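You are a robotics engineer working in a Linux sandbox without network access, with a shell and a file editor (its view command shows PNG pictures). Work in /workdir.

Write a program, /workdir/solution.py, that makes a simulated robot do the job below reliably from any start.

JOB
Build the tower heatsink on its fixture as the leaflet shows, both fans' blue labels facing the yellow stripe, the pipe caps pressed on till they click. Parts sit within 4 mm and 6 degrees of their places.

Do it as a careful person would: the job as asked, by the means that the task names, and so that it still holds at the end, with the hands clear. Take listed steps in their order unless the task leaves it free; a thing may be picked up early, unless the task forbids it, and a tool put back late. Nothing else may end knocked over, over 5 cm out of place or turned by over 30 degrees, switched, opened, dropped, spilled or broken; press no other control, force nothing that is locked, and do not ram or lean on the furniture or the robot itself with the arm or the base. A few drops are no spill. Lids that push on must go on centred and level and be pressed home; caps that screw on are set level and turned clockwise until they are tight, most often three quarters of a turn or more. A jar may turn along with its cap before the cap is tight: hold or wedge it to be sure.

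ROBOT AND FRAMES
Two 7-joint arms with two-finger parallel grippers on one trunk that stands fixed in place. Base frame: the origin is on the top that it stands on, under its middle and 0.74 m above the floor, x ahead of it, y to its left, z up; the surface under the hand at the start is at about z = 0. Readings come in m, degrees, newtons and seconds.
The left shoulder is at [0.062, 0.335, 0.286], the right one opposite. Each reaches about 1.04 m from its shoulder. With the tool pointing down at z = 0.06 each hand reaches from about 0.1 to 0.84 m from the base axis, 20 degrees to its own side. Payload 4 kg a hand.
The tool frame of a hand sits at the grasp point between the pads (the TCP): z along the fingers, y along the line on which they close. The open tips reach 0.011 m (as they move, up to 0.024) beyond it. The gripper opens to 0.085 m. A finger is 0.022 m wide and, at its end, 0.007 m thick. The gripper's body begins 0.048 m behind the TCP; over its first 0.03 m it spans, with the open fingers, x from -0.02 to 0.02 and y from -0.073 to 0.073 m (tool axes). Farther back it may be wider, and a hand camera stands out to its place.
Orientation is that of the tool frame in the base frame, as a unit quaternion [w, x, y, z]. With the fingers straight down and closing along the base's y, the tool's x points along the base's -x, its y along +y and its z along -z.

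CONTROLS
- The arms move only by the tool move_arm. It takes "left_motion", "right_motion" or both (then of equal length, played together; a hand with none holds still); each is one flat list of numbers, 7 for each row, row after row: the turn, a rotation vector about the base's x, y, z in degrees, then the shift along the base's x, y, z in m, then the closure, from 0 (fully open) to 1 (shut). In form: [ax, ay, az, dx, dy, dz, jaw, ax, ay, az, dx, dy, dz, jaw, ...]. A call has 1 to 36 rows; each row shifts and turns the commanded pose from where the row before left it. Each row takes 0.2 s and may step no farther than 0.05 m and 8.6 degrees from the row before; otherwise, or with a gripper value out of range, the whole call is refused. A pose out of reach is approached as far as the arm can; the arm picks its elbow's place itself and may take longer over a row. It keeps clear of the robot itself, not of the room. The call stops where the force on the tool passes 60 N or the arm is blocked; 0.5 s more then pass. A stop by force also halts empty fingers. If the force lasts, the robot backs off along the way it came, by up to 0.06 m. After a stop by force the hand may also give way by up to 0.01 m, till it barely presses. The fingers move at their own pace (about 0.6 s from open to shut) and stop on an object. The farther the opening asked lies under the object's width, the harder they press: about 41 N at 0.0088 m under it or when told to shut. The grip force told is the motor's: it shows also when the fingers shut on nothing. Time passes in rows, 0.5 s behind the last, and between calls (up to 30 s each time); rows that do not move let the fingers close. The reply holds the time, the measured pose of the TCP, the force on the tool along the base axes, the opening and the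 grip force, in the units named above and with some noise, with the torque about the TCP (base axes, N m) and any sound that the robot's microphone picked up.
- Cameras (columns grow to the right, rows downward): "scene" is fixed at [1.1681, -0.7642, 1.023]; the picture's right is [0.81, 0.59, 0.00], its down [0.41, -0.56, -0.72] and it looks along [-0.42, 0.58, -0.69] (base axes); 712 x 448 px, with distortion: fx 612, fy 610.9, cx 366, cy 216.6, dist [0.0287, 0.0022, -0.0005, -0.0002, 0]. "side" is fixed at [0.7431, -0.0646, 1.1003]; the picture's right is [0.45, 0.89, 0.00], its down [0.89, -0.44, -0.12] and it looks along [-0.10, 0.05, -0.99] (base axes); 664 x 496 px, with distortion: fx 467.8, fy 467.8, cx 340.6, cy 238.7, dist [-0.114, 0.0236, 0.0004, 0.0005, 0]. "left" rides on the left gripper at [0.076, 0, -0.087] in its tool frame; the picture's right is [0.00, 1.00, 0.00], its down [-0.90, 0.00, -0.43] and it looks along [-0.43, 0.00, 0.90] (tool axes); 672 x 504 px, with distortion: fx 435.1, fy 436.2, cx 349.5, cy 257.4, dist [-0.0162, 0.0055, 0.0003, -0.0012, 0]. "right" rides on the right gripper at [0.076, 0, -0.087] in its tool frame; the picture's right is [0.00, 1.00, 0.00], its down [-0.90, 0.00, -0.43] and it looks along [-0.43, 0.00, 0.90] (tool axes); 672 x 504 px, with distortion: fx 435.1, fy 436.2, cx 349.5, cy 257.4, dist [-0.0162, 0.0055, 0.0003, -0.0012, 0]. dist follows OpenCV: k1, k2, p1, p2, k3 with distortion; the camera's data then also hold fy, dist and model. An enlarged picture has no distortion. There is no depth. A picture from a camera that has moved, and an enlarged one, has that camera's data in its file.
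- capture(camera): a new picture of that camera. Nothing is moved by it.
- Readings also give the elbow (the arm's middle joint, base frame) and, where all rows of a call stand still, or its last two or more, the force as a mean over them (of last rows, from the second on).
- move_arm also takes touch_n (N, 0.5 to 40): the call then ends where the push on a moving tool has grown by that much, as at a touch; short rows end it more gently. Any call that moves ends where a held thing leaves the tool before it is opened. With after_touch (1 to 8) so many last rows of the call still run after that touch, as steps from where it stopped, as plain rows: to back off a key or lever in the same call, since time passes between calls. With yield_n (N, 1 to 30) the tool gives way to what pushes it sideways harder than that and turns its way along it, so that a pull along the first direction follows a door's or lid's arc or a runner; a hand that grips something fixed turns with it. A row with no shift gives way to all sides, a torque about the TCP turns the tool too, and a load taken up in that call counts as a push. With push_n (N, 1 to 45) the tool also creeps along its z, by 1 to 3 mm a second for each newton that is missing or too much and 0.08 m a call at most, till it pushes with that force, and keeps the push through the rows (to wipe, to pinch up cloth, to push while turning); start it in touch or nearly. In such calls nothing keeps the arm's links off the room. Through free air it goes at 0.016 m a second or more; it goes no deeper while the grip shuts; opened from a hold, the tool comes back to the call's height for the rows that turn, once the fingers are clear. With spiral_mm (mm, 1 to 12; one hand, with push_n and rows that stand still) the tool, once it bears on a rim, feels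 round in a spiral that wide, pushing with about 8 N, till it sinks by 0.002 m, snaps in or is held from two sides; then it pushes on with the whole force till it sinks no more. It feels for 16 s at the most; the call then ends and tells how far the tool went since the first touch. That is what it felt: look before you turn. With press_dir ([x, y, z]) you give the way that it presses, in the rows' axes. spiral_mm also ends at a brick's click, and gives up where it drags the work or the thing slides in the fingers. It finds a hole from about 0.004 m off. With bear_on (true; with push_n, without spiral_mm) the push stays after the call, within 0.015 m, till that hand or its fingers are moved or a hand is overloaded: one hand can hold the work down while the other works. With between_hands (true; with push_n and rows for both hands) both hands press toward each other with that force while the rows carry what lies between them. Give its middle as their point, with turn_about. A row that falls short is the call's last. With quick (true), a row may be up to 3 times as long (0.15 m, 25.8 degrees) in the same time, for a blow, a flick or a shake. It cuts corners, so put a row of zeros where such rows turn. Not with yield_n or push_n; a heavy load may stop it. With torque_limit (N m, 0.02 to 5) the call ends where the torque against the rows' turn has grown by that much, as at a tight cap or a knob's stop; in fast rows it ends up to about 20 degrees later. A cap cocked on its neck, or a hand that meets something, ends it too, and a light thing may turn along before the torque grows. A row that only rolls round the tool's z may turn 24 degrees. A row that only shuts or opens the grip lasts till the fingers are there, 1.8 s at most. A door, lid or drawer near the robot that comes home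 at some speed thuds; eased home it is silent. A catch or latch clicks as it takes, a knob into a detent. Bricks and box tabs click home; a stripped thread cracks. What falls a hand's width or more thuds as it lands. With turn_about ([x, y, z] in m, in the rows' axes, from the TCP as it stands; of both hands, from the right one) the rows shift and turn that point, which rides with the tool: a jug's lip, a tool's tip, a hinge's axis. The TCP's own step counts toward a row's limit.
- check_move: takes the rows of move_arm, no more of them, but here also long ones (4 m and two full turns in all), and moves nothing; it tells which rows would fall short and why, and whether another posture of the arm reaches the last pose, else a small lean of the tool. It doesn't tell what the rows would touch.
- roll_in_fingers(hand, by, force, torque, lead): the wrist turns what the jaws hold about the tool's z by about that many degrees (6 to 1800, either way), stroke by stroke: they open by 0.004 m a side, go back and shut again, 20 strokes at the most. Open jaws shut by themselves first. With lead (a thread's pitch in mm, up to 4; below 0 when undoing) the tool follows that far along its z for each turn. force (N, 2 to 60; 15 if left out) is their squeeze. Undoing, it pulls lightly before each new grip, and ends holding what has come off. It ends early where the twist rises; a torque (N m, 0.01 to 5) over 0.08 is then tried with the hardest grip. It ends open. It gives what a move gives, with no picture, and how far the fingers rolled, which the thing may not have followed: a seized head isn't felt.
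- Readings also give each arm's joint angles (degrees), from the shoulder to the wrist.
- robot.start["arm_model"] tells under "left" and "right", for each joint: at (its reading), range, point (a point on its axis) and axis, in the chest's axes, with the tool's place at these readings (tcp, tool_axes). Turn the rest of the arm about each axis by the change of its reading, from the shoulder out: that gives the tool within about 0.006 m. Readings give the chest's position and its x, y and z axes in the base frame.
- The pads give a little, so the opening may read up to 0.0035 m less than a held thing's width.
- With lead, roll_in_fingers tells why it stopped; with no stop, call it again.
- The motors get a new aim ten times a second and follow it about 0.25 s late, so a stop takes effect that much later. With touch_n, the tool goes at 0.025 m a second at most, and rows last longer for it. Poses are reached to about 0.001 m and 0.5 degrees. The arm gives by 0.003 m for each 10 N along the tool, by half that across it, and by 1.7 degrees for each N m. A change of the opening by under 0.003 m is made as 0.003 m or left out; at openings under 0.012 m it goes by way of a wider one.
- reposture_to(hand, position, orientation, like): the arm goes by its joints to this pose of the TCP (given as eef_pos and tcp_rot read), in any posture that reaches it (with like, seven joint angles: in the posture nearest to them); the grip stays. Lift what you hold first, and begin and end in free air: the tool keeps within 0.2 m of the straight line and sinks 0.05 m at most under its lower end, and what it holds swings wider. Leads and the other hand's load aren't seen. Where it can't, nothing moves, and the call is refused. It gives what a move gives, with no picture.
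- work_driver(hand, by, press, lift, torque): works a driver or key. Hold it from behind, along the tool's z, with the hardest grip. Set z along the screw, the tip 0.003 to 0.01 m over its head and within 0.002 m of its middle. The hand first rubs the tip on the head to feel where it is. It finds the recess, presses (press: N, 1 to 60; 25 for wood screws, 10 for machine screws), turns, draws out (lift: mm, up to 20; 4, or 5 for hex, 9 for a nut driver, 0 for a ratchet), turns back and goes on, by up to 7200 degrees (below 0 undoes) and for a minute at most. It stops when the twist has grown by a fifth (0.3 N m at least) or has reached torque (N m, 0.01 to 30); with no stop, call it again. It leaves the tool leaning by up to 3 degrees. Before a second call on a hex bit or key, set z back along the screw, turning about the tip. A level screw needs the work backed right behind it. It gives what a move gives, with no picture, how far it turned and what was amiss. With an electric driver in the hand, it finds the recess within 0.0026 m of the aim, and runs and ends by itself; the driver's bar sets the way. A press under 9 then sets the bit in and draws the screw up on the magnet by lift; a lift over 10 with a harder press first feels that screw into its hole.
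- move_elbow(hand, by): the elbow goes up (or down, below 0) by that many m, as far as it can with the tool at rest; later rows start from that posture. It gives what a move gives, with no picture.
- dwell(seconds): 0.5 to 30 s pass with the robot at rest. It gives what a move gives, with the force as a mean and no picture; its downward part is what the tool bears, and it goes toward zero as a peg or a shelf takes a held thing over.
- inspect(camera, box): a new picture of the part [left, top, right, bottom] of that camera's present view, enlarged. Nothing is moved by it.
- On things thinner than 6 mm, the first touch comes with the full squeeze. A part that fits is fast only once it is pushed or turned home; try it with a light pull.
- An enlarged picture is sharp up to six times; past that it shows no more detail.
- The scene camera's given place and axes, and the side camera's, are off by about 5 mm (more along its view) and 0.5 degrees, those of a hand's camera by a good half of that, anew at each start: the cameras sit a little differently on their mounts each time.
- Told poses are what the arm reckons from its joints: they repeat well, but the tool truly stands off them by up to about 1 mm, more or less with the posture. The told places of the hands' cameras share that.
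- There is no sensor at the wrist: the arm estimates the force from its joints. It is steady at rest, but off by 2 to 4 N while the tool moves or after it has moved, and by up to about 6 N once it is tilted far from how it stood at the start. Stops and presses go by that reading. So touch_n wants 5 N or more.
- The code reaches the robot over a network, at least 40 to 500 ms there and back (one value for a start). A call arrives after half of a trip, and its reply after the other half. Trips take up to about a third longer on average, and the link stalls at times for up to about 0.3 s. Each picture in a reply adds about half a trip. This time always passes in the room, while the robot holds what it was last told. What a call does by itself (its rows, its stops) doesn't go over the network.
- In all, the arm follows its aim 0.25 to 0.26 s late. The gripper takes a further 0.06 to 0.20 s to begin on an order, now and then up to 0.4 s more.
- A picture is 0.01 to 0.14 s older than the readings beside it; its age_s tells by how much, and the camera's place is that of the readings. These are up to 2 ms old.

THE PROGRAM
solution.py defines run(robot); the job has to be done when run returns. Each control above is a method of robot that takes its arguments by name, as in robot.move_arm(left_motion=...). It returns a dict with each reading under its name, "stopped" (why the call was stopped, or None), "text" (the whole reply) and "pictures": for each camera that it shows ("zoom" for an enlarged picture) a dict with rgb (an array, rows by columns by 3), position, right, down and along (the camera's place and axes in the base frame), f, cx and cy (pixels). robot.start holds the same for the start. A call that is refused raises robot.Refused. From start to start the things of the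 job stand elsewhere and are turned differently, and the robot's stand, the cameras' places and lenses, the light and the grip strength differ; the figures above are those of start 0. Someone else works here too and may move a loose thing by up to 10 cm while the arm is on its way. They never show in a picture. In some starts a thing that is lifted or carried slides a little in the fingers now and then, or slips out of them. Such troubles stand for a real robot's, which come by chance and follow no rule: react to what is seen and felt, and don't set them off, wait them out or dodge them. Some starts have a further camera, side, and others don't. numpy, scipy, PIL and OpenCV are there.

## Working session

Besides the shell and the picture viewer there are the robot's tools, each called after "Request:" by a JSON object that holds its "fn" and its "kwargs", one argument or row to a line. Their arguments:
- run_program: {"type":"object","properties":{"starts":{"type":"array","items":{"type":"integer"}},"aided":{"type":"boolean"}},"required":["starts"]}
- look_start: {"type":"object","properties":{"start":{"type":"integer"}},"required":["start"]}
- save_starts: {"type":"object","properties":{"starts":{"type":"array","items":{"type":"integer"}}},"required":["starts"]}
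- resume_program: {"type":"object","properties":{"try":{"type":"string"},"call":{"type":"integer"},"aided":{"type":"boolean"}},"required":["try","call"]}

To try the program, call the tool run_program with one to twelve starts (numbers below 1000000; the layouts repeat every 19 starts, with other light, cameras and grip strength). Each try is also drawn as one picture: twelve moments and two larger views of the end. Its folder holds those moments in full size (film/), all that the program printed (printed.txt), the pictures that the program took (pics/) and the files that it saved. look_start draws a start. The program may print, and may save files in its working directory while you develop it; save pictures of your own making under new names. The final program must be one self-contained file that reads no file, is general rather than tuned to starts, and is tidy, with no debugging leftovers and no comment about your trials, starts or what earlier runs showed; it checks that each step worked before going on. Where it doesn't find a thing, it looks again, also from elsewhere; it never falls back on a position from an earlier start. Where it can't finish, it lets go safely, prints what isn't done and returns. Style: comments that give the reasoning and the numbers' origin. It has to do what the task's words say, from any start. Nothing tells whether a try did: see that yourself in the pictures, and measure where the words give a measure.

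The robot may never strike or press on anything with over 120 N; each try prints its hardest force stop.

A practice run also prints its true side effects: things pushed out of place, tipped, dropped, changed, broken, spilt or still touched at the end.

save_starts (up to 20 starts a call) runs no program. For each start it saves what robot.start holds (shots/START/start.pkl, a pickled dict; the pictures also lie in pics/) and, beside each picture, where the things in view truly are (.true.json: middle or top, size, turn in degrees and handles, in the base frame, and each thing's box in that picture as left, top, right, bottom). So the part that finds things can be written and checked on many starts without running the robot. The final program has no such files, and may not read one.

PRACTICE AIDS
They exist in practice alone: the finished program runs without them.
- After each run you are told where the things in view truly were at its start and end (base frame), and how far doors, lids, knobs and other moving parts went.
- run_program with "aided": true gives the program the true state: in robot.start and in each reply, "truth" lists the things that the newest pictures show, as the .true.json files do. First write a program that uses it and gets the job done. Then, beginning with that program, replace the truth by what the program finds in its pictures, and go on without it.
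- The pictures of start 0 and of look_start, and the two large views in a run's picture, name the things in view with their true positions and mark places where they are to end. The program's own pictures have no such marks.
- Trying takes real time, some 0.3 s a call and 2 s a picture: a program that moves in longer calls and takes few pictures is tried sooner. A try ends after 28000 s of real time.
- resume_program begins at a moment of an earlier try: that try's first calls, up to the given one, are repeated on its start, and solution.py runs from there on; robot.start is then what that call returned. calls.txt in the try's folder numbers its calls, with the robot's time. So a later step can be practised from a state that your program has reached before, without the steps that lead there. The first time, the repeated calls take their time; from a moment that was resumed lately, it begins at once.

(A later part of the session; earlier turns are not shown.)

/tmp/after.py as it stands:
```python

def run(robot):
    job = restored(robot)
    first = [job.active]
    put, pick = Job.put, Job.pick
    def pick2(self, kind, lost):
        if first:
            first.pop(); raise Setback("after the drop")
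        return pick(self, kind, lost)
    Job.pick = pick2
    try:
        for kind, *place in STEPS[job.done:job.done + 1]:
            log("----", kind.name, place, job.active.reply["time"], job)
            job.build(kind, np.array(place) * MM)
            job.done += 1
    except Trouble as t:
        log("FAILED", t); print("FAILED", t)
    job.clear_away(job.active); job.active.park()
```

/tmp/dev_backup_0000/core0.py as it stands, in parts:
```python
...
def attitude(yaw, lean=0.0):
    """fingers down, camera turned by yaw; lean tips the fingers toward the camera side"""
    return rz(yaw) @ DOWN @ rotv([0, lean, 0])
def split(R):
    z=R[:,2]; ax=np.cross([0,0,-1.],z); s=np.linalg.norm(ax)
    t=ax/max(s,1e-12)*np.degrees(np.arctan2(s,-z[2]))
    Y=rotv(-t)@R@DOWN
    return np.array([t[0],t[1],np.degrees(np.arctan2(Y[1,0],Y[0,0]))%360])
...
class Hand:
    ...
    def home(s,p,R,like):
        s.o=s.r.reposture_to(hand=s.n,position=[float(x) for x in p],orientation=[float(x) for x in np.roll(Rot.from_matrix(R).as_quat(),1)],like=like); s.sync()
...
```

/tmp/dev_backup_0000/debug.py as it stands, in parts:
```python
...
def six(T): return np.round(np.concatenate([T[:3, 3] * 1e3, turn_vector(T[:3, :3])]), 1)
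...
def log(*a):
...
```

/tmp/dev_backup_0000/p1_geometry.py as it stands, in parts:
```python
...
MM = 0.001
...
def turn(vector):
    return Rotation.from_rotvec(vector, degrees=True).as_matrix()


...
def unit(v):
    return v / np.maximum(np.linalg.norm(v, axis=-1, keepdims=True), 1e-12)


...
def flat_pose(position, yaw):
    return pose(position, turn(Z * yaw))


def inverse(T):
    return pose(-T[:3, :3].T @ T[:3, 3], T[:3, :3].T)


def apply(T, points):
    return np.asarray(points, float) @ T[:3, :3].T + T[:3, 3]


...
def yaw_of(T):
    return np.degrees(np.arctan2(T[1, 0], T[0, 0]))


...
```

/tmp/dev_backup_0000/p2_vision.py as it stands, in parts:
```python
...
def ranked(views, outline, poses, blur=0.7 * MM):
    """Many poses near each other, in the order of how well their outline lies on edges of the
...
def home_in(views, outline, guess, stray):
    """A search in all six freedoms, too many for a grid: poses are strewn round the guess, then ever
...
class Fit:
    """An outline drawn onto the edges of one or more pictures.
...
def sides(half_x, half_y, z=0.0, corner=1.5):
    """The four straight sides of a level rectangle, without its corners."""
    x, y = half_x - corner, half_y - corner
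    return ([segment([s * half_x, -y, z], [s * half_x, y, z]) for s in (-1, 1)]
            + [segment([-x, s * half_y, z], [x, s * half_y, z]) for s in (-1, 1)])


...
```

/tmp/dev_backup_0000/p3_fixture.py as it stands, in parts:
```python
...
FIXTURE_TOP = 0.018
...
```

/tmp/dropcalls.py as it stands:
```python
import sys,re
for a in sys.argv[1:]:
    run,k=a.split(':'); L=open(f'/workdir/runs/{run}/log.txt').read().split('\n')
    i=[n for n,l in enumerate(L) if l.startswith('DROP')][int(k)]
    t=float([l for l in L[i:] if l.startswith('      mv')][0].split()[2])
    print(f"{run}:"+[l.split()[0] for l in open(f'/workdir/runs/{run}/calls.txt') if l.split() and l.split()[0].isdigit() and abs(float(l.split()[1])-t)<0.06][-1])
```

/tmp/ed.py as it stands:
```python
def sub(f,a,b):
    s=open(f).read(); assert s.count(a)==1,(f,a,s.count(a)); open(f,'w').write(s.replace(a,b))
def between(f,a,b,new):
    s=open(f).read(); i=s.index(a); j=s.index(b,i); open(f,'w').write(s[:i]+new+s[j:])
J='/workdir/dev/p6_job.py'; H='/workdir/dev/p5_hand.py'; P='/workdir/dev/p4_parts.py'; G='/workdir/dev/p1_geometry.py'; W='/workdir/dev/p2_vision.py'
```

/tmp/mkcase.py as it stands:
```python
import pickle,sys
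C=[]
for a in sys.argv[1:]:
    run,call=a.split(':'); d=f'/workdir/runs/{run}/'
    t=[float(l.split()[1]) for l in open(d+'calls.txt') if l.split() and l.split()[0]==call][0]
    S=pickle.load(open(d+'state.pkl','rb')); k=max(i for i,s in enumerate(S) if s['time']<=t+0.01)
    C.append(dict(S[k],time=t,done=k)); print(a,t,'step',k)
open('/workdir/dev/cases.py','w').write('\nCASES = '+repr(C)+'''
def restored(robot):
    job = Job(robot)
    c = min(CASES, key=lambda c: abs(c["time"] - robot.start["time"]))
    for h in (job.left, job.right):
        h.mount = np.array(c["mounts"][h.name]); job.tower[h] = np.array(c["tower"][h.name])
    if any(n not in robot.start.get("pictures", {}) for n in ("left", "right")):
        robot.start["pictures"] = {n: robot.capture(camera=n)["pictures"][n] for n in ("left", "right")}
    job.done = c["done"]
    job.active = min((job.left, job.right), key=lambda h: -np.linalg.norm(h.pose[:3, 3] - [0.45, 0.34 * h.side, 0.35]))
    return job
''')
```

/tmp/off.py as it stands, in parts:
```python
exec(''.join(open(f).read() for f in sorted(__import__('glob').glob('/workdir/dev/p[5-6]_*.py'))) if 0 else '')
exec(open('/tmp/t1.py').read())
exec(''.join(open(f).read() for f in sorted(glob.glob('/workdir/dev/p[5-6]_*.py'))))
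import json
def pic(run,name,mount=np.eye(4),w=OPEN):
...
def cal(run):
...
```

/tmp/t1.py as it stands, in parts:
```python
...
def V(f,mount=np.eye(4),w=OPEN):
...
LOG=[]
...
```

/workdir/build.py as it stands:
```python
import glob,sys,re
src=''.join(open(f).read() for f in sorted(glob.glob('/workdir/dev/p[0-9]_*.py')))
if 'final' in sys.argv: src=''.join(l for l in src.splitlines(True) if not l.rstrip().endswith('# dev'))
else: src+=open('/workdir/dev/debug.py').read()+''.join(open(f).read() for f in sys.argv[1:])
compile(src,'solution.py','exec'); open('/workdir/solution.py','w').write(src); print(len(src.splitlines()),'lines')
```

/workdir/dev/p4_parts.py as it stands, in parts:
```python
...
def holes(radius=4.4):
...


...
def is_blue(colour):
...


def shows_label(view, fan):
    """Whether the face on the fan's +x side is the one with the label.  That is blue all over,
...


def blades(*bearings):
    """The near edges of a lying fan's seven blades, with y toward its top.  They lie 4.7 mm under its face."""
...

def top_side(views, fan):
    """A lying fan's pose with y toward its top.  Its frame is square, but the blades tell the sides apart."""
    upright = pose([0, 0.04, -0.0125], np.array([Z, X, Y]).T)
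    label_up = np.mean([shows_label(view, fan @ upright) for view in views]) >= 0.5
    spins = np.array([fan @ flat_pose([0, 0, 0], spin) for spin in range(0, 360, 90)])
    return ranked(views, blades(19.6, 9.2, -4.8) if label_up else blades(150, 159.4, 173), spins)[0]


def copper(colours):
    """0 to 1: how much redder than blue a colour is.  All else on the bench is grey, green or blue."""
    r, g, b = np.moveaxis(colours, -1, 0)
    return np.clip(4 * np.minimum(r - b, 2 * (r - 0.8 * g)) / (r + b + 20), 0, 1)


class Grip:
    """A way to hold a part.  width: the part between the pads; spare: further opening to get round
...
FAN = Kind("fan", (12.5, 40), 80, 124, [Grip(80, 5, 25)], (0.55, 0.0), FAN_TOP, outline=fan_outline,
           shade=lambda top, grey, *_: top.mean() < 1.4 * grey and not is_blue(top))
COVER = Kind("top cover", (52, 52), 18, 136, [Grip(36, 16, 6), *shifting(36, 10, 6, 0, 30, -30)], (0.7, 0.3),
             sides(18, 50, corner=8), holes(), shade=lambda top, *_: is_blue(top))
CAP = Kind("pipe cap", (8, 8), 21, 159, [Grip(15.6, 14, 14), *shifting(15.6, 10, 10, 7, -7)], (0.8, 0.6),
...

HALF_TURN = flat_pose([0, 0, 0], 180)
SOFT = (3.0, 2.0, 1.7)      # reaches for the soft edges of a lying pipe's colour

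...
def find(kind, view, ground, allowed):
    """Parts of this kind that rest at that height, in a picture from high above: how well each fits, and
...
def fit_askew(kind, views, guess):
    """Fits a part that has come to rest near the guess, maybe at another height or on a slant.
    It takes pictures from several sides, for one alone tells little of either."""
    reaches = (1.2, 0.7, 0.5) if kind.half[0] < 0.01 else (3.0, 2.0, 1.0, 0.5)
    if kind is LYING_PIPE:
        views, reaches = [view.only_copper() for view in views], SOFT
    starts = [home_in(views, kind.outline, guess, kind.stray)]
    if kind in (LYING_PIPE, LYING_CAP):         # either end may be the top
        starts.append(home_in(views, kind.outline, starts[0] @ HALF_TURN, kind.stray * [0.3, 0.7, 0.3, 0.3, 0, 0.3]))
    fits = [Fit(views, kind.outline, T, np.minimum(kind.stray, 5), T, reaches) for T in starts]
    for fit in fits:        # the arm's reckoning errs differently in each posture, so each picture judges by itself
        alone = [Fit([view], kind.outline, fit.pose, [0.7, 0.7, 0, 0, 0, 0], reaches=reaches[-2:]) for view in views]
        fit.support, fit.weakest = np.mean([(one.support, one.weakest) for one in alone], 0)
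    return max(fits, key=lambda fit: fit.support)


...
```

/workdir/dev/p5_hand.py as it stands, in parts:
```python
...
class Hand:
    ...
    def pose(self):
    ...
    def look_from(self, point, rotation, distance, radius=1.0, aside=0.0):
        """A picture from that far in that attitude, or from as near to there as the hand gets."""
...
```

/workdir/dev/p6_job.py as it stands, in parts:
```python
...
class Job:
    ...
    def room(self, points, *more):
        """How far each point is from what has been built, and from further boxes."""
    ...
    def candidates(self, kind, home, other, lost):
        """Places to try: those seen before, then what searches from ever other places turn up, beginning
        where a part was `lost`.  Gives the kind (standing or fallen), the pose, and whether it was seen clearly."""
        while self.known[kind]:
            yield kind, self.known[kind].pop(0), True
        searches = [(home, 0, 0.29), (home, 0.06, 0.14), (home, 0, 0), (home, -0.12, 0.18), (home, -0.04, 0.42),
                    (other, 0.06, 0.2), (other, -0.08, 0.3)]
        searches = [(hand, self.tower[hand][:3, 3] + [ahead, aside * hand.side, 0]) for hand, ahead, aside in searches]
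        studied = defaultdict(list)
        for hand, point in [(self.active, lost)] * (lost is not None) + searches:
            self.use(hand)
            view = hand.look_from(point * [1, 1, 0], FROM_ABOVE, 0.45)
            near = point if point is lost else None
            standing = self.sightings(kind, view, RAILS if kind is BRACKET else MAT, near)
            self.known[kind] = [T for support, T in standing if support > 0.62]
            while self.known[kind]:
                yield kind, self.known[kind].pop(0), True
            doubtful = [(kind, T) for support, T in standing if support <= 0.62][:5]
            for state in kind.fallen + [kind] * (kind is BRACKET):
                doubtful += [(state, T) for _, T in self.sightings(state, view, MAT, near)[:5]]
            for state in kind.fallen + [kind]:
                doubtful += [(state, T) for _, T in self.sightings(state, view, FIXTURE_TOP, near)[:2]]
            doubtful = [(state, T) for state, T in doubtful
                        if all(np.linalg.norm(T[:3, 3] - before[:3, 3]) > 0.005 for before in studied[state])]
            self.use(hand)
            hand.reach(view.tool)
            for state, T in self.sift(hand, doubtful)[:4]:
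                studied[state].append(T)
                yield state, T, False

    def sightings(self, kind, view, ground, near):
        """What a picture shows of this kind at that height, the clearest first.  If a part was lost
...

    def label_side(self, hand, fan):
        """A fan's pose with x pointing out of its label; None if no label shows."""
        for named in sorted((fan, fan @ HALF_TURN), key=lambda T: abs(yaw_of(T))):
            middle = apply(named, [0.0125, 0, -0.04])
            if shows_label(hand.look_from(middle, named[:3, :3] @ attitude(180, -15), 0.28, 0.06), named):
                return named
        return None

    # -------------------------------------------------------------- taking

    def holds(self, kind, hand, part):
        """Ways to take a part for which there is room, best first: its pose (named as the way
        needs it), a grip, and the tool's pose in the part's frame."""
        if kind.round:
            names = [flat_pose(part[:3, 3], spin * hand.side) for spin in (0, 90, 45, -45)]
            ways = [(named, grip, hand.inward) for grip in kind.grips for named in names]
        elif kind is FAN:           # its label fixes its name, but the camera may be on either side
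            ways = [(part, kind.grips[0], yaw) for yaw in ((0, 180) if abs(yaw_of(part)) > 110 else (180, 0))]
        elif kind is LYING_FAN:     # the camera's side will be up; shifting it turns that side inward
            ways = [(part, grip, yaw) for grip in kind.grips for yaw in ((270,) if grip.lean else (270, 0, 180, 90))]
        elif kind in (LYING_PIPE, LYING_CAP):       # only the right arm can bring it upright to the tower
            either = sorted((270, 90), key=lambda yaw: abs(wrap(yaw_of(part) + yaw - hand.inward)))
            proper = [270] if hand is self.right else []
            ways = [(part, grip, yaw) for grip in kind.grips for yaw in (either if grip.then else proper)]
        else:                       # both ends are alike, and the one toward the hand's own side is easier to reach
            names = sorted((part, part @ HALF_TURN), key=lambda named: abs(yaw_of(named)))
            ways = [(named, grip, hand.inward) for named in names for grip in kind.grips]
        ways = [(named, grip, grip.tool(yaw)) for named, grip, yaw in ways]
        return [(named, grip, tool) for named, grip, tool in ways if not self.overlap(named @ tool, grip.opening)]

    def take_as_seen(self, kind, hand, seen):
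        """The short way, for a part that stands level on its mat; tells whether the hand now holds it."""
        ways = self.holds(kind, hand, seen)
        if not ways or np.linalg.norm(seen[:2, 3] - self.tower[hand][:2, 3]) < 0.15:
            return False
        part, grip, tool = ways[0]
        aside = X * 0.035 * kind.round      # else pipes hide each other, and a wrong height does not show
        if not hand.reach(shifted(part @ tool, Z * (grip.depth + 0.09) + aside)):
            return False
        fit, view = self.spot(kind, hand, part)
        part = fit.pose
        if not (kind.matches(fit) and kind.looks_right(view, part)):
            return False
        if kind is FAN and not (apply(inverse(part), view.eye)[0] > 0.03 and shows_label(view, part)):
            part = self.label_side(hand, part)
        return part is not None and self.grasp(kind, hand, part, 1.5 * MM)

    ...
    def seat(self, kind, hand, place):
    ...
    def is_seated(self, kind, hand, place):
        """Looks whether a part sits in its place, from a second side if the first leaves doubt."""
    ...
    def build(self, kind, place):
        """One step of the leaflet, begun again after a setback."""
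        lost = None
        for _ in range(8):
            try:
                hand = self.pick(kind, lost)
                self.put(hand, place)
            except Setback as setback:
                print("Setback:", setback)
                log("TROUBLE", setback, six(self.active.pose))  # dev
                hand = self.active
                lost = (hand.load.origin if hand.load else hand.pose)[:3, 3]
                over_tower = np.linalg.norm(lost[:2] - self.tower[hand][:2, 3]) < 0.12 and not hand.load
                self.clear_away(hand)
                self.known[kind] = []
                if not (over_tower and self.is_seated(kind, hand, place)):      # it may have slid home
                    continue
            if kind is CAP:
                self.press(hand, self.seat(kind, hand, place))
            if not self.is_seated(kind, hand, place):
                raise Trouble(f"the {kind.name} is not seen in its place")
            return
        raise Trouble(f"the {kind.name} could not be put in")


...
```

View /tmp/m.png

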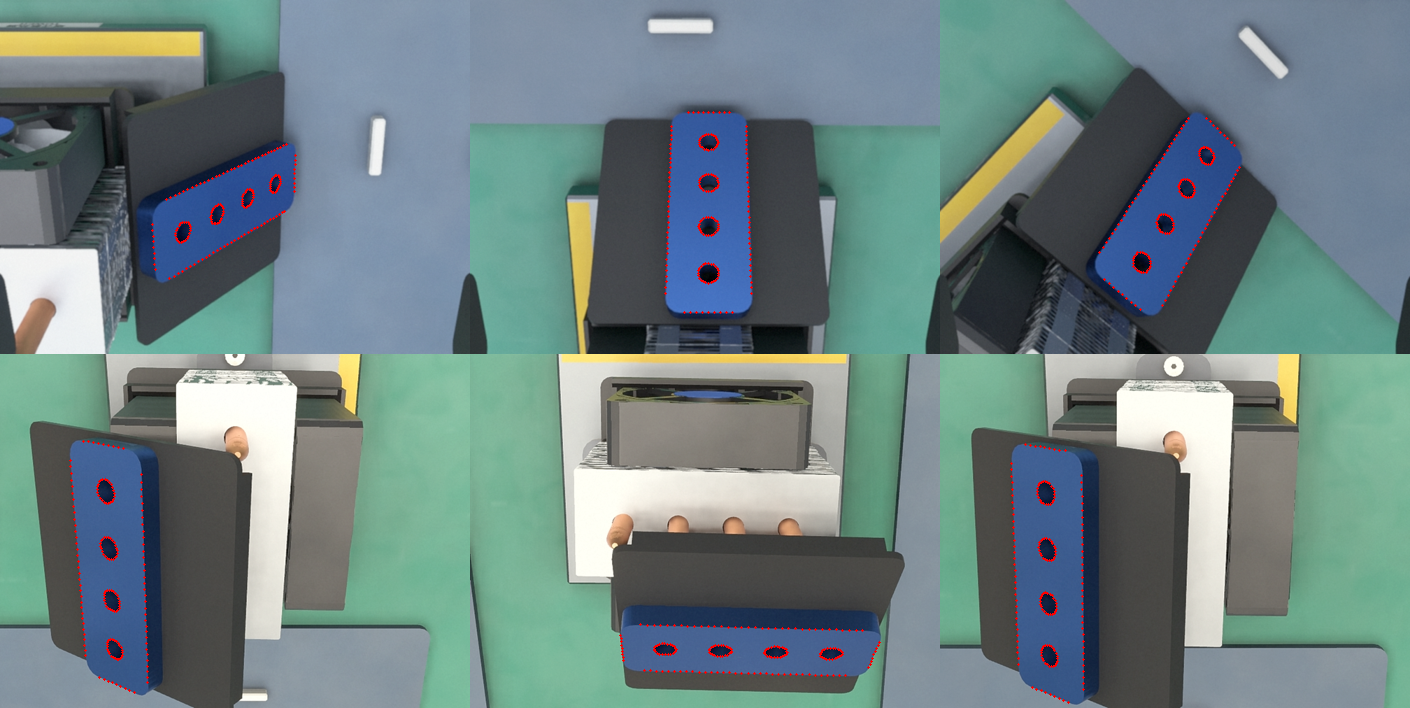

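```bash
cd /workdir && cat > /tmp/a.py <<'E'
exec(open('/tmp/off.py').read())
import re
from multiprocessing import Pool
C=[]
for f in sorted(glob.glob('/workdir/runs/*/log.txt')):
    d=os.path.dirname(f)
    if int(d.split('/')[-1][:3])<44: continue
    last=None
    for l in open(f):
        m=re.match(r'close fan \[(.*)\] q (\S+)/\S+ #(\d+)',l)
        if m and float(m.group(2))>0.7:
            s=np.array(m.group(1).split(),float); n=int(m.group(3))
            if s[2]>70:
                T=pose(s[:3]*MM,turn(s[3:]))
                if last==n-2: C.append((d,n-1,T,'side'))
                elif last!=n-1: C.append((d,n,T,'close'))
            last=n
UP=pose([0, 0.04, -0.0125], np.array([Z, X, Y]).T)
def one(c):
    d,n,T,w=c
    if not os.path.exists(d+f'/v{n:03d}.pkl'): return None
    v=V(d+f'/v{n:03d}.pkl')
    if not shows_label(v,T): return None
    L=T@inverse(UP); B=blades(19.6, 9.2, -4.8)
    spins=np.array([L@flat_pose([0,0,0],s) for s in range(0,360,90)])
    best=ranked([v],B,spins)[0]
    return d.split('/')[-1],n,w,int(round(yaw_of(inverse(L)@best))),[round(Fit([v],B,S,[0.1,0,0,0,0,0],reaches=(1.0,)).support,2) for S in spins], round(np.degrees(np.arcsin(unit(apply(inverse(L),v.eye))[2])))
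with Pool(2) as p: R=[r for r in p.map(one,C) if r]
print(len(R), sum(r[3]==0 for r in R))
for r in R:
    if r[2]=='side' or r[3]: print(*r)
d='/workdir/runs/075_start115/'
v=V(d+'v154.pkl'); LOG.clear()
print([(round(s,2),six(T)) for s,T in find(COVER,v,0.142,lambda T:True)]); print(LOG)
E
time python3 /tmp/a.py | cut -c1-400 | tail -50
```

```text
115 113
047_start130 103 close 90 [np.float64(0.29), np.float64(0.65), np.float64(0.38), np.float64(0.19)] 22
055_start135 96 close -90 [np.float64(0.31), np.float64(0.29), np.float64(0.32), np.float64(0.75)] 23
055_start137 79 side 0 [np.float64(0.72), np.float64(0.32), np.float64(0.39), np.float64(0.29)] 41
075_start118 76 side 0 [np.float64(0.76), np.float64(0.29), np.float64(0.28), np.float64(0.26)] 40
[(np.float64(0.52), array([453.7, -65.8, 160.2,   0. ,   0. ,  -1.2]))]
[('survey', 'top cover', array([52., 52.]), array([453.7, -65.8, 160.2,   0. ,   0. ,  -1.2]), '0.52/0.33'), ('survey', 'top cover', array([52., 52.]), array([454.1, -44. , 160.3,   0. ,  -0. , 178.8]), '0.46/0.22'), ('survey', 'top cover', array([52., 52.]), array([453.2, -87.5, 160.2,   0. ,   0. ,  -1.1]), '0.33/0.06'), ('survey', 'top cover', array([52., 52.]), array([454.4, -22.2, 160.2,  -0.
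real	0m10.141s
user	0m12.761s
sys	0m0.970s
```

```bash
cd /workdir && for r in 047_start130 055_start135; do echo == $r; grep -v "      mv" runs/$r/log.txt | sed -n '/---- fan \[/,/---- top/p' | cut -c1-150 | grep -v "survey\|sift"; done; ls runs/047_start130 | grep -v "^[ov][0-9]"; cd runs; python3 ../mont.py /tmp/m.png 3 0.7 047_start130/o103_close.jpg 055_start135/o096_close.jpg 075_start112/o075_close.jpg
```

```text
== 047_start130
---- fan [-35, 0, 0] 686.9
close fan [484.7 299.8  85.9   0.1  -0.1  -0. ] q 0.91/0.97 #68
close fan [484.5 299.7  86.    0.1  -0.1  -0. ] q 0.93/1.00 #69
TROUBLE the fan slipped out of the fingers [464.3   5.7 261.3 179.7   0.5  -0.7]
seated fan [-0.5  0.2 -0.1  0.  -0.  -0. ] q 0.38/0.00 #70
seated fan [-0.9  0.3  0.   0.  -0.  -0. ] q 0.32/0.00 #71
seated fan [-0.5 -3.6 -0.1 -0.   0.  -0.1] q 0.27/0.00 #72
askew fan False [464.9 -53.1  98.    0.   -0.   -0. ] 3 [463.  -51.3  80.3   2.8  -5.7   0.8] q 0.34/0.18 #84
askew fan True [523.2 134.7  31.3   0.    0.    2.9] 3 [522.9 133.6  31.3  -0.1   0.1   2.8] q 0.88/0.75 #87
close fan [522.5 134.4  31.3  -0.1  -0.1 -87.3] q 0.84/0.50 #88
TROUBLE the fan had to be set down for a better grip [353.8  -3.5  73.8  84.  -83.8  58.9]
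askew fan False [352.9 -48.9  86.   -0.    0.1  90. ] 3 [352.9 -50.1  80.2  -0.1   0.5  89.9] q 0.82/0.70 #100
close fan [352.9 -49.4  80.   -0.5  -0.3 -90. ] q 0.97/0.91 #103
held fan [-0.3  0.4  0.3  0.  -0.  -0. ] q 0.84/0.75 #104
entry False 8.4 [ 0.6 -1.3  1.7]
seat True -0.2 [-0.5 -1.1  1.4] [-0.6 -0.1 -0.2 -0.2 -0.3 -0.3]
seated fan [-0.6 -0.2 -0.1 -0.  -0.1 -0.4] q 0.73/0.93 #105
---- fan [35, 0, 0] 965.6
close fan [569.7 299.7  86.1   0.   -0.1  -0. ] q 0.94/0.94 #107
close fan [569.5 299.8  86.4   0.1  -0.2  -0.2] q 0.91/0.81 #108
held fan [ 0.   0.3  0.2  0.1 -0.2 -0.1] q 0.90/0.94 #109
entry False 8.6 [-1.   0.   1.1]
seat True -0.4 [ 0.3 -0.9  2. ] [ 0.2  0.3 -0.4  0.1  0.3  0.3]
seated fan [ 0.3  0.3 -0.1  0.  -0.1  0.3] q 0.82/0.87 #110
---- top cover [0, 0, 0] 1013.5
== 055_start135
---- fan [-35, 0, 0] 786.6
close fan [485.1 300.2  85.1  -0.   -0.   -0. ] q 0.94/0.91 #78
close fan [485.  300.2  85.3   0.   -0.   -0. ] q 0.95/1.00 #79
held fan [ 0.   0.1  5.4  0.1  0.  -0.1] q 0.86/0.89 #80
entry False 8.0 [-0.8 -0.1 -0.5]
seat True -0.2 [ 0.3 -0.6  0.1] [ 0.1 -0.3 -0.2  0.1  0.1  0.1]
seated fan [ 0.9 -0.4 -0.3  0.   0.   0.3] q 0.75/1.00 #81
---- fan [35, 0, 0] 834.9
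close fan [570.  300.3  85.2  -0.   -0.   -0.1] q 0.93/0.94 #82
close fan [569.8 300.3  85.5   0.    0.   -0. ] q 0.95/1.00 #83
TROUBLE the fan slipped out of the fingers [ 567.5  300.6  226.4 -179.9    0.2   -0. ]
askew fan True [523.1 298.3  31.1  -0.    0.    8.9] 3 [523.8 297.9  40.2  -0.3   0.1   9. ] q 0.91/0.82 #89
close fan [523.8 297.8  40.6  -0.1   0.    9. ] q 0.88/0.75 #90
TROUBLE the fan had to be set down for a better grip [355.4 -32.5  62.8  83.5 -84.   58.5]
askew fan False [355.3 -50.7  85.9   0.    0.   88.5] 3 [355.3 -51.4  79.2  -0.1   0.1  89.9] q 0.84/0.84 #94
close fan [355.4 -51.9  79.1   0.    0.1  89.9] q 0.95/0.91 #96
held fan [ 0.1  0.  -0.   0.   0.3 -0.1] q 0.81/0.50 #97
entry False 7.7 [ 0.1 -0.6 -0.3]
seat True -0.4 [-0.7 -0.5  2.1] [ 0.4  0.2 -0.4 -0.2  0.   0.1]
seated fan [0.2 3.1 0.9 0.  0.1 0.1] q 0.66/0.53 #98
---- top cover [0, 0, 0] 1024.8
calls.txt
film
film.png
log.txt
pics
printed.txt
solution.py
state.pkl
```

```bash
cd /workdir && cp -r dev /tmp/dev_backup_0500 && cat > /tmp/e5.py <<'E'
exec(open('/tmp/ed.py').read())
between(P,'def top_side(views, fan):','def copper(colours):','''FAN_ON_FOOT = pose([0, 0.04, -0.0125], np.array([Z, X, Y]).T)      # a fan's frame in that of one lying label up


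def top_side(views, fan):
    """A lying fan's pose with y toward its top.  Its frame is square, but the blades tell the sides apart."""
    label_up = np.mean([shows_label(view, fan @ FAN_ON_FOOT) for view in views]) >= 0.5
    spins = np.array([fan @ flat_pose([0, 0, 0], spin) for spin in range(0, 360, 90)])
    return ranked(views, blades(19.6, 9.2, -4.8) if label_up else blades(150, 159.4, 173), spins)[0]


def has_rolled(view, fan):
    """Whether a standing fan, seen from its label's side, is on another side than its foot."""
    face = fan @ inverse(FAN_ON_FOOT)
    return not np.allclose(top_side([view], face), face)


''')
sub(P,'''             sides(18, 50, corner=8), holes(), shade=lambda top, *_: is_blue(top))''','''             sides(18, 50, corner=8), holes(),      # under glare its blue is burnt out
             shade=lambda top, *_: is_blue(top) or top[2] > max(245, 1.2 * top[0]))''')
sub(P,'''
HALF_TURN = flat_pose''','''
# A fan that has landed standing on another side is laid flat first.
ROLLED_FAN = copy.copy(FAN)
ROLLED_FAN.grips = [Grip(80, 5, 25, then=(60, 0))]

HALF_TURN = flat_pose''')
sub(P,'''    fits = [Fit(views, kind.outline, T, np.minimum''','''    elif len(views) > 1 and not kind.round:     # it may lean steeply on something
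        starts.append(home_in(views, kind.outline, guess, kind.stray * 1.7))
    fits = [Fit(views, kind.outline, T, np.minimum''')
between(J,'    def label_side(self, hand, fan):','    # -------------------------------------------------------------- taking','''    def read_fan(self, hand, fan):
        """How a fan stands, and its pose with x pointing out of its label (None if no label shows)."""
        hidden = None
        for named in sorted((fan, fan @ HALF_TURN), key=lambda T: abs(yaw_of(T))):
            middle = apply(named, [0.0125, 0, -0.04])
            if self.room([middle])[0] < 0.01:       # this face is against the fins, so the other one has to tell
                hidden = named
                continue
            view = hand.look_from(middle, named[:3, :3] @ attitude(180, -15), 0.28, 0.06)
            if shows_label(view, named):
                log("label", six(named), has_rolled(view, named))  # dev
                return ROLLED_FAN if has_rolled(view, named) else FAN, named
        return FAN, hidden

''')
sub(J,'''        elif kind is FAN:           # its label fixes its name, but the camera may be on either side''','''        elif kind in (FAN, ROLLED_FAN):         # its label fixes its name, but the camera may be on either side''')
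sub(J,'''        if kind is FAN and not (apply(inverse(part), view.eye)[0] > 0.03 and shows_label(view, part)):
            part = self.label_side(hand, part)
''','''        if kind is FAN:
            if apply(inverse(part), view.eye)[0] < 0.03 or not shows_label(view, part) or has_rolled(view, part):
                kind, part = self.read_fan(hand, part)
''')
sub(J,'''            part = self.label_side(hand, part)
''','''            kind, part = self.read_fan(hand, part)
''')
sub(J,'''            doubtful = [(state, T) for state, T in doubtful
''','''            if kind is COVER:       # it is wide enough to stay on top of the fans
                doubtful += [(kind, T) for _, T in self.sightings(kind, view, FIXTURE_TOP + FAN.seat, near)[:2]]
            doubtful = [(state, T) for state, T in doubtful
''')
sub(J,'''                self.known[kind] = []
                if not (over_tower and self.is_seated(kind, hand, place)):      # it may have slid home
''','''                # It may have slid home.  But a fan on the wall of its pocket looks much like one in it, so
                # a fan is taken again from there either way.
                self.known[kind] = [self.seat(kind, hand, place)] * bool(over_tower and kind is FAN)
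                if kind is FAN or not (over_tower and self.is_seated(kind, hand, place)):
''')
E
python3 /tmp/e5.py && python3 /tmp/dropcalls.py 075_start111:2 075_start118:3 075_start112:1 075_start112:3 075_start115:3 075_start112:2; grep -n DROP runs/075_start11[1258]/log.txt | cut -c1-140
```

```text
075_start111:479
runs/075_start111/log.txt:290:DROP fin pack 0.62 from [384.8 300.1  20.4] at [498.8  -1.7 246.4] 
runs/075_start111/log.txt:501:DROP fan 0.75 from [569.6 300.   85.2] at [536.7 -51.4 216.7] 
runs/075_start111/log.txt:550:DROP top cover 0.52 from [ 409.8 -399.8   23.7] at [493.9 -72.3 229.7]  thud
runs/075_start112/log.txt:352:DROP fin pack 0.95 from [385.  254.4  20.1] at [499.5  44.6 209.4] 
runs/075_start112/log.txt:377:DROP fan 0.22 from [481.7 365.1  85.8] at [472.6 182.6 263.3]  thud
runs/075_start112/log.txt:457:DROP top cover 0.63 from [ 409.9 -350.1   24.5] at [498.5  -4.9 230.1] 
runs/075_start115/log.txt:358:DROP fan 0.56 from [500.6 329.   85.4] at [464.6 -29.6 262.8]  thud
runs/075_start115/log.txt:482:DROP fan 0.29 from [585.6 332.7  85.8] at [556.9 102.2 261.6]  thud, thud
runs/075_start115/log.txt:651:DROP top cover 0.85 from [ 410.5 -399.4   23.8] at [499.9 -49.  217. ] 
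runs/075_start118/log.txt:257:DROP fin pack 0.77 from [408.2 217.7  20.2] at [550.5  44.9 208.7] 
runs/075_start118/log.txt:328:DROP fin pack 0.42 from [482.  215.7  20. ] at [547.2  52.  246.1] 
runs/075_start118/log.txt:385:DROP fan 0.81 from [538.8 374.1  85.5] at [512.2   0.9 217.9]  thudTraceback (most recent call last):
  File "/tmp/dropcalls.py", line 4, in <module>
    i=[n for n,l in enumerate(L) if l.startswith('DROP')][int(k)]
      ~~~~~~~~~~~~~~~~~~~~~~~~~~~~~~~~~~~~~~~~~~~~~~~~~~~^^^^^^^^
IndexError: list index out of range
```

```bash
cd /workdir && C=$(python3 /tmp/dropcalls.py 075_start111:1 075_start118:2 075_start112:1 075_start112:2 075_start115:2) && echo $C && python3 /tmp/mkcase.py $C && python3 build.py dev/cases.py /tmp/after.py
```

```text
075_start111:439 075_start118:340 075_start112:335 075_start112:400 075_start115:586
075_start111:439 1136.0 step 13
075_start118:340 935.7 step 12
075_start112:335 829.7 step 12
075_start112:400 972.7 step 14
075_start115:586 1424.0 step 14
1631 lines
```

Request:
{"fn": "resume_program", "kwargs": {
  "try": "075_start111",
  "call": 439
}}

```text
start 111: the program ran to its end; ended at 1222 s after 40 calls; force stops 0; side effects: none; picture: runs/076_start111/film.png
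truly, at the start (base frame, m): base block middle [0.585, -0.245, 0.018], turned 90.0 degrees; spring bracket middle [0.51, -0.245, 0.021], turned 90.0 degrees; fan cradle middle [0.395, -0.24, 0.021], turned 90.0 degrees; tower fan middle [0.57, 0.3, 0.046], turned 90.0 degrees; tower fan middle [0.485, 0.3, 0.046], turned 90.0 degrees; fin pack middle [0.581, 0.14, 0.013], turned 90.0 degrees; fin pack middle [0.507, 0.14, 0.013], turned 90.0 degrees; fin pack middle [0.433, 0.14, 0.013], turned 90.0 degrees; fin pack middle [0.359, 0.14, 0.013], turned 90.0 degrees; fin pack middle [0.385, 0.3, 0.013], turned 90.0 degrees; top cover middle [0.41, -0.4, 0.015], turned 90.0 degrees; short heat pipe middle [0.52, -0.46, 0.082], turned 90.0 degrees; short heat pipe middle [0.52, -0.42, 0.082], turned 90.0 degrees; short heat pipe middle [0.52, -0.38, 0.082], turned 90.0 degrees; short heat pipe middle [0.52, -0.34, 0.082], turned 90.0 degrees; pipe cap middle [0.585, -0.46, 0.017], turned 90.0 degrees
truly, at the end (base frame, m): base block middle [0.5, -0.05, 0.03], turned 90.0 degrees; spring bracket middle [0.5, -0.051, 0.049], turned 90.0 degrees; fan cradle middle [0.5, -0.051, 0.06], turned 90.0 degrees; tower fan middle [0.535, -0.05, 0.102], turned 90.0 degrees; tower fan middle [0.465, -0.051, 0.102], turned 90.0 degrees; fin pack middle [0.499, -0.051, 0.135], turned 90.0 degrees; fin pack middle [0.5, -0.051, 0.079], turned 90.0 degrees; fin pack middle [0.499, -0.051, 0.121], turned 89.0 degrees; fin pack middle [0.5, -0.051, 0.107], turned 89.0 degrees; fin pack middle [0.5, -0.05, 0.093], turned -90.0 degrees; top cover middle [0.41, -0.4, 0.015], turned 90.0 degrees; short heat pipe middle [0.5, -0.083, 0.098], turned 101.0 degrees; short heat pipe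 middle [0.5, -0.061, 0.098], turned 101.0 degrees; short heat pipe middle [0.5, -0.017, 0.098], turned 101.0 degrees; short heat pipe middle [0.5, -0.039, 0.098], turned 78.0 degrees; pipe cap middle [0.585, -0.46, 0.017], turned 90.0 degrees
Setback: after the drop
Setback: the left arm was held up (out of reach)
```

Request:
{"fn": "resume_program", "kwargs": {
  "try": "075_start118",
  "call": 340
}}

```text
start 118: the program ran to its end; ended at 1042 s after 39 calls; force stops 0; side effects: none; picture: runs/077_start118/film.png
truly, at the start (base frame, m): base block middle [0.635, -0.195, 0.018], turned 90.0 degrees; spring bracket middle [0.56, -0.195, 0.021], turned 90.0 degrees; fan cradle middle [0.445, -0.19, 0.021], turned 90.0 degrees; tower fan middle [0.623, 0.372, 0.046], turned 88.0 degrees; tower fan middle [0.538, 0.374, 0.046], turned 88.0 degrees; fin pack middle [0.63, 0.212, 0.013], turned 88.0 degrees; fin pack middle [0.556, 0.214, 0.013], turned 88.0 degrees; fin pack middle [0.482, 0.216, 0.013], turned 88.0 degrees; fin pack middle [0.408, 0.218, 0.013], turned 88.0 degrees; fin pack middle [0.438, 0.377, 0.013], turned 88.0 degrees; top cover middle [0.46, -0.35, 0.015], turned 90.0 degrees; short heat pipe middle [0.57, -0.41, 0.082], turned 90.0 degrees; short heat pipe middle [0.57, -0.37, 0.082], turned 90.0 degrees; short heat pipe middle [0.57, -0.33, 0.082], turned 90.0 degrees; short heat pipe middle [0.57, -0.29, 0.082], turned 90.0 degrees; pipe cap middle [0.635, -0.41, 0.017], turned 90.0 degrees
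truly, at the end (base frame, m): base block middle [0.55, 0.0, 0.03], turned 90.0 degrees; spring bracket middle [0.55, 0.0, 0.049], turned 90.0 degrees; fan cradle middle [0.551, 0.001, 0.06], turned 90.0 degrees; tower fan middle [0.623, 0.372, 0.046], turned 88.0 degrees; tower fan middle [0.515, 0.001, 0.102], turned 90.0 degrees; fin pack middle [0.552, 0.0, 0.121], turned 90.0 degrees; fin pack middle [0.551, 0.001, 0.079], turned 90.0 degrees; fin pack middle [0.552, 0.0, 0.135], turned 90.0 degrees; fin pack middle [0.551, 0.001, 0.093], turned 90.0 degrees; fin pack middle [0.551, 0.0, 0.107], turned 90.0 degrees; top cover middle [0.46, -0.35, 0.015], turned 90.0 degrees; short heat pipe middle [0.551, -0.011, 0.098], turned 101.0 degrees; short heat pipe middle [0.551, -0.033, 0.098], turned 101.0 degrees; short heat pipe middle [0.551, 0.033, 0.098], turned 101.0 degrees; short heat pipe middle [0.551, 0.011, 0.098], turned 101.0 degrees; pipe cap middle [0.635, -0.41, 0.017], turned 90.0 degrees
Setback: after the drop
```

Request:
{"fn": "resume_program", "kwargs": {
  "try": "075_start112",
  "call": 335
}}

```text
start 112: the program ran to its end; ended at 1107 s after 102 calls; force stops 0; side effects: none; picture: runs/078_start112/film.png
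truly, at the start (base frame, m): base block middle [0.585, -0.195, 0.018], turned 90.0 degrees; spring bracket middle [0.51, -0.195, 0.021], turned 90.0 degrees; fan cradle middle [0.395, -0.19, 0.021], turned 90.0 degrees; tower fan middle [0.567, 0.366, 0.046], turned 91.0 degrees; tower fan middle [0.482, 0.365, 0.046], turned 91.0 degrees; fin pack middle [0.581, 0.206, 0.013], turned 91.0 degrees; fin pack middle [0.507, 0.205, 0.013], turned 91.0 degrees; fin pack middle [0.433, 0.204, 0.013], turned 91.0 degrees; fin pack middle [0.359, 0.203, 0.013], turned 91.0 degrees; fin pack middle [0.382, 0.363, 0.013], turned 91.0 degrees; top cover middle [0.41, -0.35, 0.015], turned 90.0 degrees; short heat pipe middle [0.52, -0.41, 0.082], turned 90.0 degrees; short heat pipe middle [0.52, -0.37, 0.082], turned 90.0 degrees; short heat pipe middle [0.52, -0.33, 0.082], turned 90.0 degrees; short heat pipe middle [0.52, -0.29, 0.082], turned 90.0 degrees; pipe cap middle [0.585, -0.41, 0.017], turned 90.0 degrees
truly, at the end (base frame, m): base block middle [0.5, 0.0, 0.03], turned 90.0 degrees; spring bracket middle [0.5, 0.0, 0.049], turned 90.0 degrees; fan cradle middle [0.501, 0.001, 0.06], turned 90.0 degrees; tower fan middle [0.567, 0.366, 0.046], turned 91.0 degrees; tower fan middle [0.466, 0.001, 0.102], turned 90.0 degrees; fin pack middle [0.501, 0.0, 0.121], turned 90.0 degrees; fin pack middle [0.501, 0.0, 0.107], turned 90.0 degrees; fin pack middle [0.501, 0.001, 0.135], turned 90.0 degrees; fin pack middle [0.501, 0.0, 0.093], turned 90.0 degrees; fin pack middle [0.501, 0.001, 0.079], turned 90.0 degrees; top cover middle [0.41, -0.35, 0.015], turned 90.0 degrees; short heat pipe middle [0.501, -0.011, 0.098], turned 102.0 degrees; short heat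 pipe middle [0.501, -0.033, 0.098], turned 102.0 degrees; short heat pipe middle [0.501, 0.033, 0.098], turned 102.0 degrees; short heat pipe middle [0.501, 0.011, 0.098], turned 102.0 degrees; pipe cap middle [0.585, -0.41, 0.017], turned 90.0 degrees
Setback: after the drop
Setback: the fan had to be set down for a better grip
Setback: the fan had to be set down for a better grip
```

Request:
{"fn": "resume_program", "kwargs": {
  "try": "075_start112",
  "call": 400
}}

```text
start 112: the program ran to its end; ended at 1137 s after 69 calls; force stops 0; side effects: none; picture: runs/079_start112/film.png
truly, at the start (base frame, m): base block middle [0.585, -0.195, 0.018], turned 90.0 degrees; spring bracket middle [0.51, -0.195, 0.021], turned 90.0 degrees; fan cradle middle [0.395, -0.19, 0.021], turned 90.0 degrees; tower fan middle [0.567, 0.366, 0.046], turned 91.0 degrees; tower fan middle [0.482, 0.365, 0.046], turned 91.0 degrees; fin pack middle [0.581, 0.206, 0.013], turned 91.0 degrees; fin pack middle [0.507, 0.205, 0.013], turned 91.0 degrees; fin pack middle [0.433, 0.204, 0.013], turned 91.0 degrees; fin pack middle [0.359, 0.203, 0.013], turned 91.0 degrees; fin pack middle [0.382, 0.363, 0.013], turned 91.0 degrees; top cover middle [0.41, -0.35, 0.015], turned 90.0 degrees; short heat pipe middle [0.52, -0.41, 0.082], turned 90.0 degrees; short heat pipe middle [0.52, -0.37, 0.082], turned 90.0 degrees; short heat pipe middle [0.52, -0.33, 0.082], turned 90.0 degrees; short heat pipe middle [0.52, -0.29, 0.082], turned 90.0 degrees; pipe cap middle [0.585, -0.41, 0.017], turned 90.0 degrees
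truly, at the end (base frame, m): base block middle [0.5, 0.0, 0.03], turned 90.0 degrees; spring bracket middle [0.5, 0.0, 0.049], turned 90.0 degrees; fan cradle middle [0.501, 0.0, 0.06], turned 90.0 degrees; tower fan middle [0.536, 0.0, 0.102], turned 90.0 degrees; tower fan middle [0.466, 0.0, 0.102], turned -90.0 degrees; fin pack middle [0.501, 0.001, 0.121], turned 90.0 degrees; fin pack middle [0.501, 0.001, 0.107], turned 90.0 degrees; fin pack middle [0.501, 0.002, 0.135], turned 90.0 degrees; fin pack middle [0.501, 0.001, 0.093], turned 90.0 degrees; fin pack middle [0.501, 0.001, 0.079], turned 90.0 degrees; top cover middle [0.5, 0.001, 0.145], turned 90.0 degrees; short heat pipe middle [0.5, -0.01, 0.098], turned 101.0 degrees; short heat pipe middle [0.501, -0.032, 0.098], turned 101.0 degrees; short heat pipe middle [0.501, 0.034, 0.098], turned 101.0 degrees; short heat pipe middle [0.501, 0.012, 0.098], turned 101.0 degrees; pipe cap middle [0.585, -0.41, 0.017], turned 90.0 degrees
Setback: after the drop
```

Request:
{"fn": "resume_program", "kwargs": {
  "try": "075_start115",
  "call": 586
}}

```text
start 115: the program ran to its end; ended at 1522 s after 47 calls; force stops 0; side effects: none; picture: runs/080_start115/film.png
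truly, at the start (base frame, m): base block middle [0.585, -0.245, 0.018], turned 90.0 degrees; spring bracket middle [0.51, -0.245, 0.021], turned 90.0 degrees; fan cradle middle [0.395, -0.24, 0.021], turned 90.0 degrees; tower fan middle [0.585, 0.333, 0.046], turned 92.0 degrees; tower fan middle [0.501, 0.329, 0.046], turned 92.0 degrees; fin pack middle [0.603, 0.173, 0.013], turned 92.0 degrees; fin pack middle [0.529, 0.17, 0.013], turned 92.0 degrees; fin pack middle [0.455, 0.167, 0.013], turned 92.0 degrees; fin pack middle [0.381, 0.164, 0.013], turned 92.0 degrees; fin pack middle [0.401, 0.325, 0.013], turned 92.0 degrees; top cover middle [0.41, -0.4, 0.015], turned 90.0 degrees; short heat pipe middle [0.52, -0.46, 0.082], turned 90.0 degrees; short heat pipe middle [0.52, -0.42, 0.082], turned 90.0 degrees; short heat pipe middle [0.52, -0.38, 0.082], turned 90.0 degrees; short heat pipe middle [0.52, -0.34, 0.082], turned 90.0 degrees; pipe cap middle [0.585, -0.46, 0.017], turned 90.0 degrees
truly, at the end (base frame, m): base block middle [0.5, -0.05, 0.03], turned 90.0 degrees; spring bracket middle [0.5, -0.05, 0.049], turned 89.0 degrees; fan cradle middle [0.5, -0.05, 0.06], turned 89.0 degrees; tower fan middle [0.535, -0.05, 0.102], turned 89.0 degrees; tower fan middle [0.465, -0.05, 0.102], turned 89.0 degrees; fin pack middle [0.5, -0.049, 0.135], turned 89.0 degrees; fin pack middle [0.5, -0.05, 0.093], turned 89.0 degrees; fin pack middle [0.5, -0.05, 0.107], turned 89.0 degrees; fin pack middle [0.5, -0.05, 0.079], turned 89.0 degrees; fin pack middle [0.5, -0.05, 0.121], turned 89.0 degrees; top cover middle [0.5, -0.05, 0.145], turned 90.0 degrees; short heat pipe middle [0.5, -0.083, 0.098], turned 101.0 degrees; short heat pipe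 middle [0.5, -0.061, 0.098], turned 101.0 degrees; short heat pipe middle [0.5, -0.017, 0.098], turned 101.0 degrees; short heat pipe middle [0.5, -0.039, 0.098], turned 101.0 degrees; pipe cap middle [0.585, -0.46, 0.017], turned 90.0 degrees
Setback: after the drop
```

```bash
cd /workdir && cat > /tmp/plan.py <<'E'

NATURAL=[]; SEED=23; LAST=19; CHOOSE=3; AHEAD=(0,0.0)
PLAN={k:(0.0,0.8) for k in (0,2,5,6,8,10,12,13,14,16)}
E
python3 build.py /tmp/plan.py dev/inject.py; grep -v survey runs/076_start111/log.txt | cut -c1-170 | sed -n 1,30p | grep -n -B3 -A3 "label" | head -30
```

```text
1647 lines
10-      mv l 1168.3 [595.5 -43.7 285.3] d [-11.9   7.8   8.2] F [-0.1 -1.7  0.7] w 85.3 q [ 35  64  20   2 -21 117 -46]  ['left hand out of reach, approached as far as the 
11-      mv l 1169.3 [595.6 -43.7 285.3] d [-11.8   7.8   8.2] F [ 0.  -1.6  0.6] w 85.3 q [ 35  64  20   2 -21 117 -46]  ['left hand out of reach, approached as far as the 
12-      mv l 1171.0 [594.  -43.1 294.6] d [ -1.6   0.6 -30.7] F [-1.1 -1.7  0.6] w 85.3 q [ 35  63  23   2 -24 117 -46]  ['left hand out of reach, approached as far as the 
13:label [531.8 -50.6 152.    0.  -11.1  -0.6] False
14-      mv l 1174.3 [525.9 -50.5 225. ] d [-0.5  0.1  0. ] F [ 1.8  0.2 -0.4] w 85.3 q [ 57  39  27  70 -11  66 -32]  
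15-      mv l 1177.5 [526.3 -50.9 179.4] d [-0.1 -0.3 -0.2] F [-1.3  0.2  2.5] w 85.3 q [ 57  41  26  74 -12  59 -32] {'touch_n': 10} 
16-close fan [531.8 -50.6 152.3   0.  -11.2  -0.6] q 0.88/0.73 #5
```

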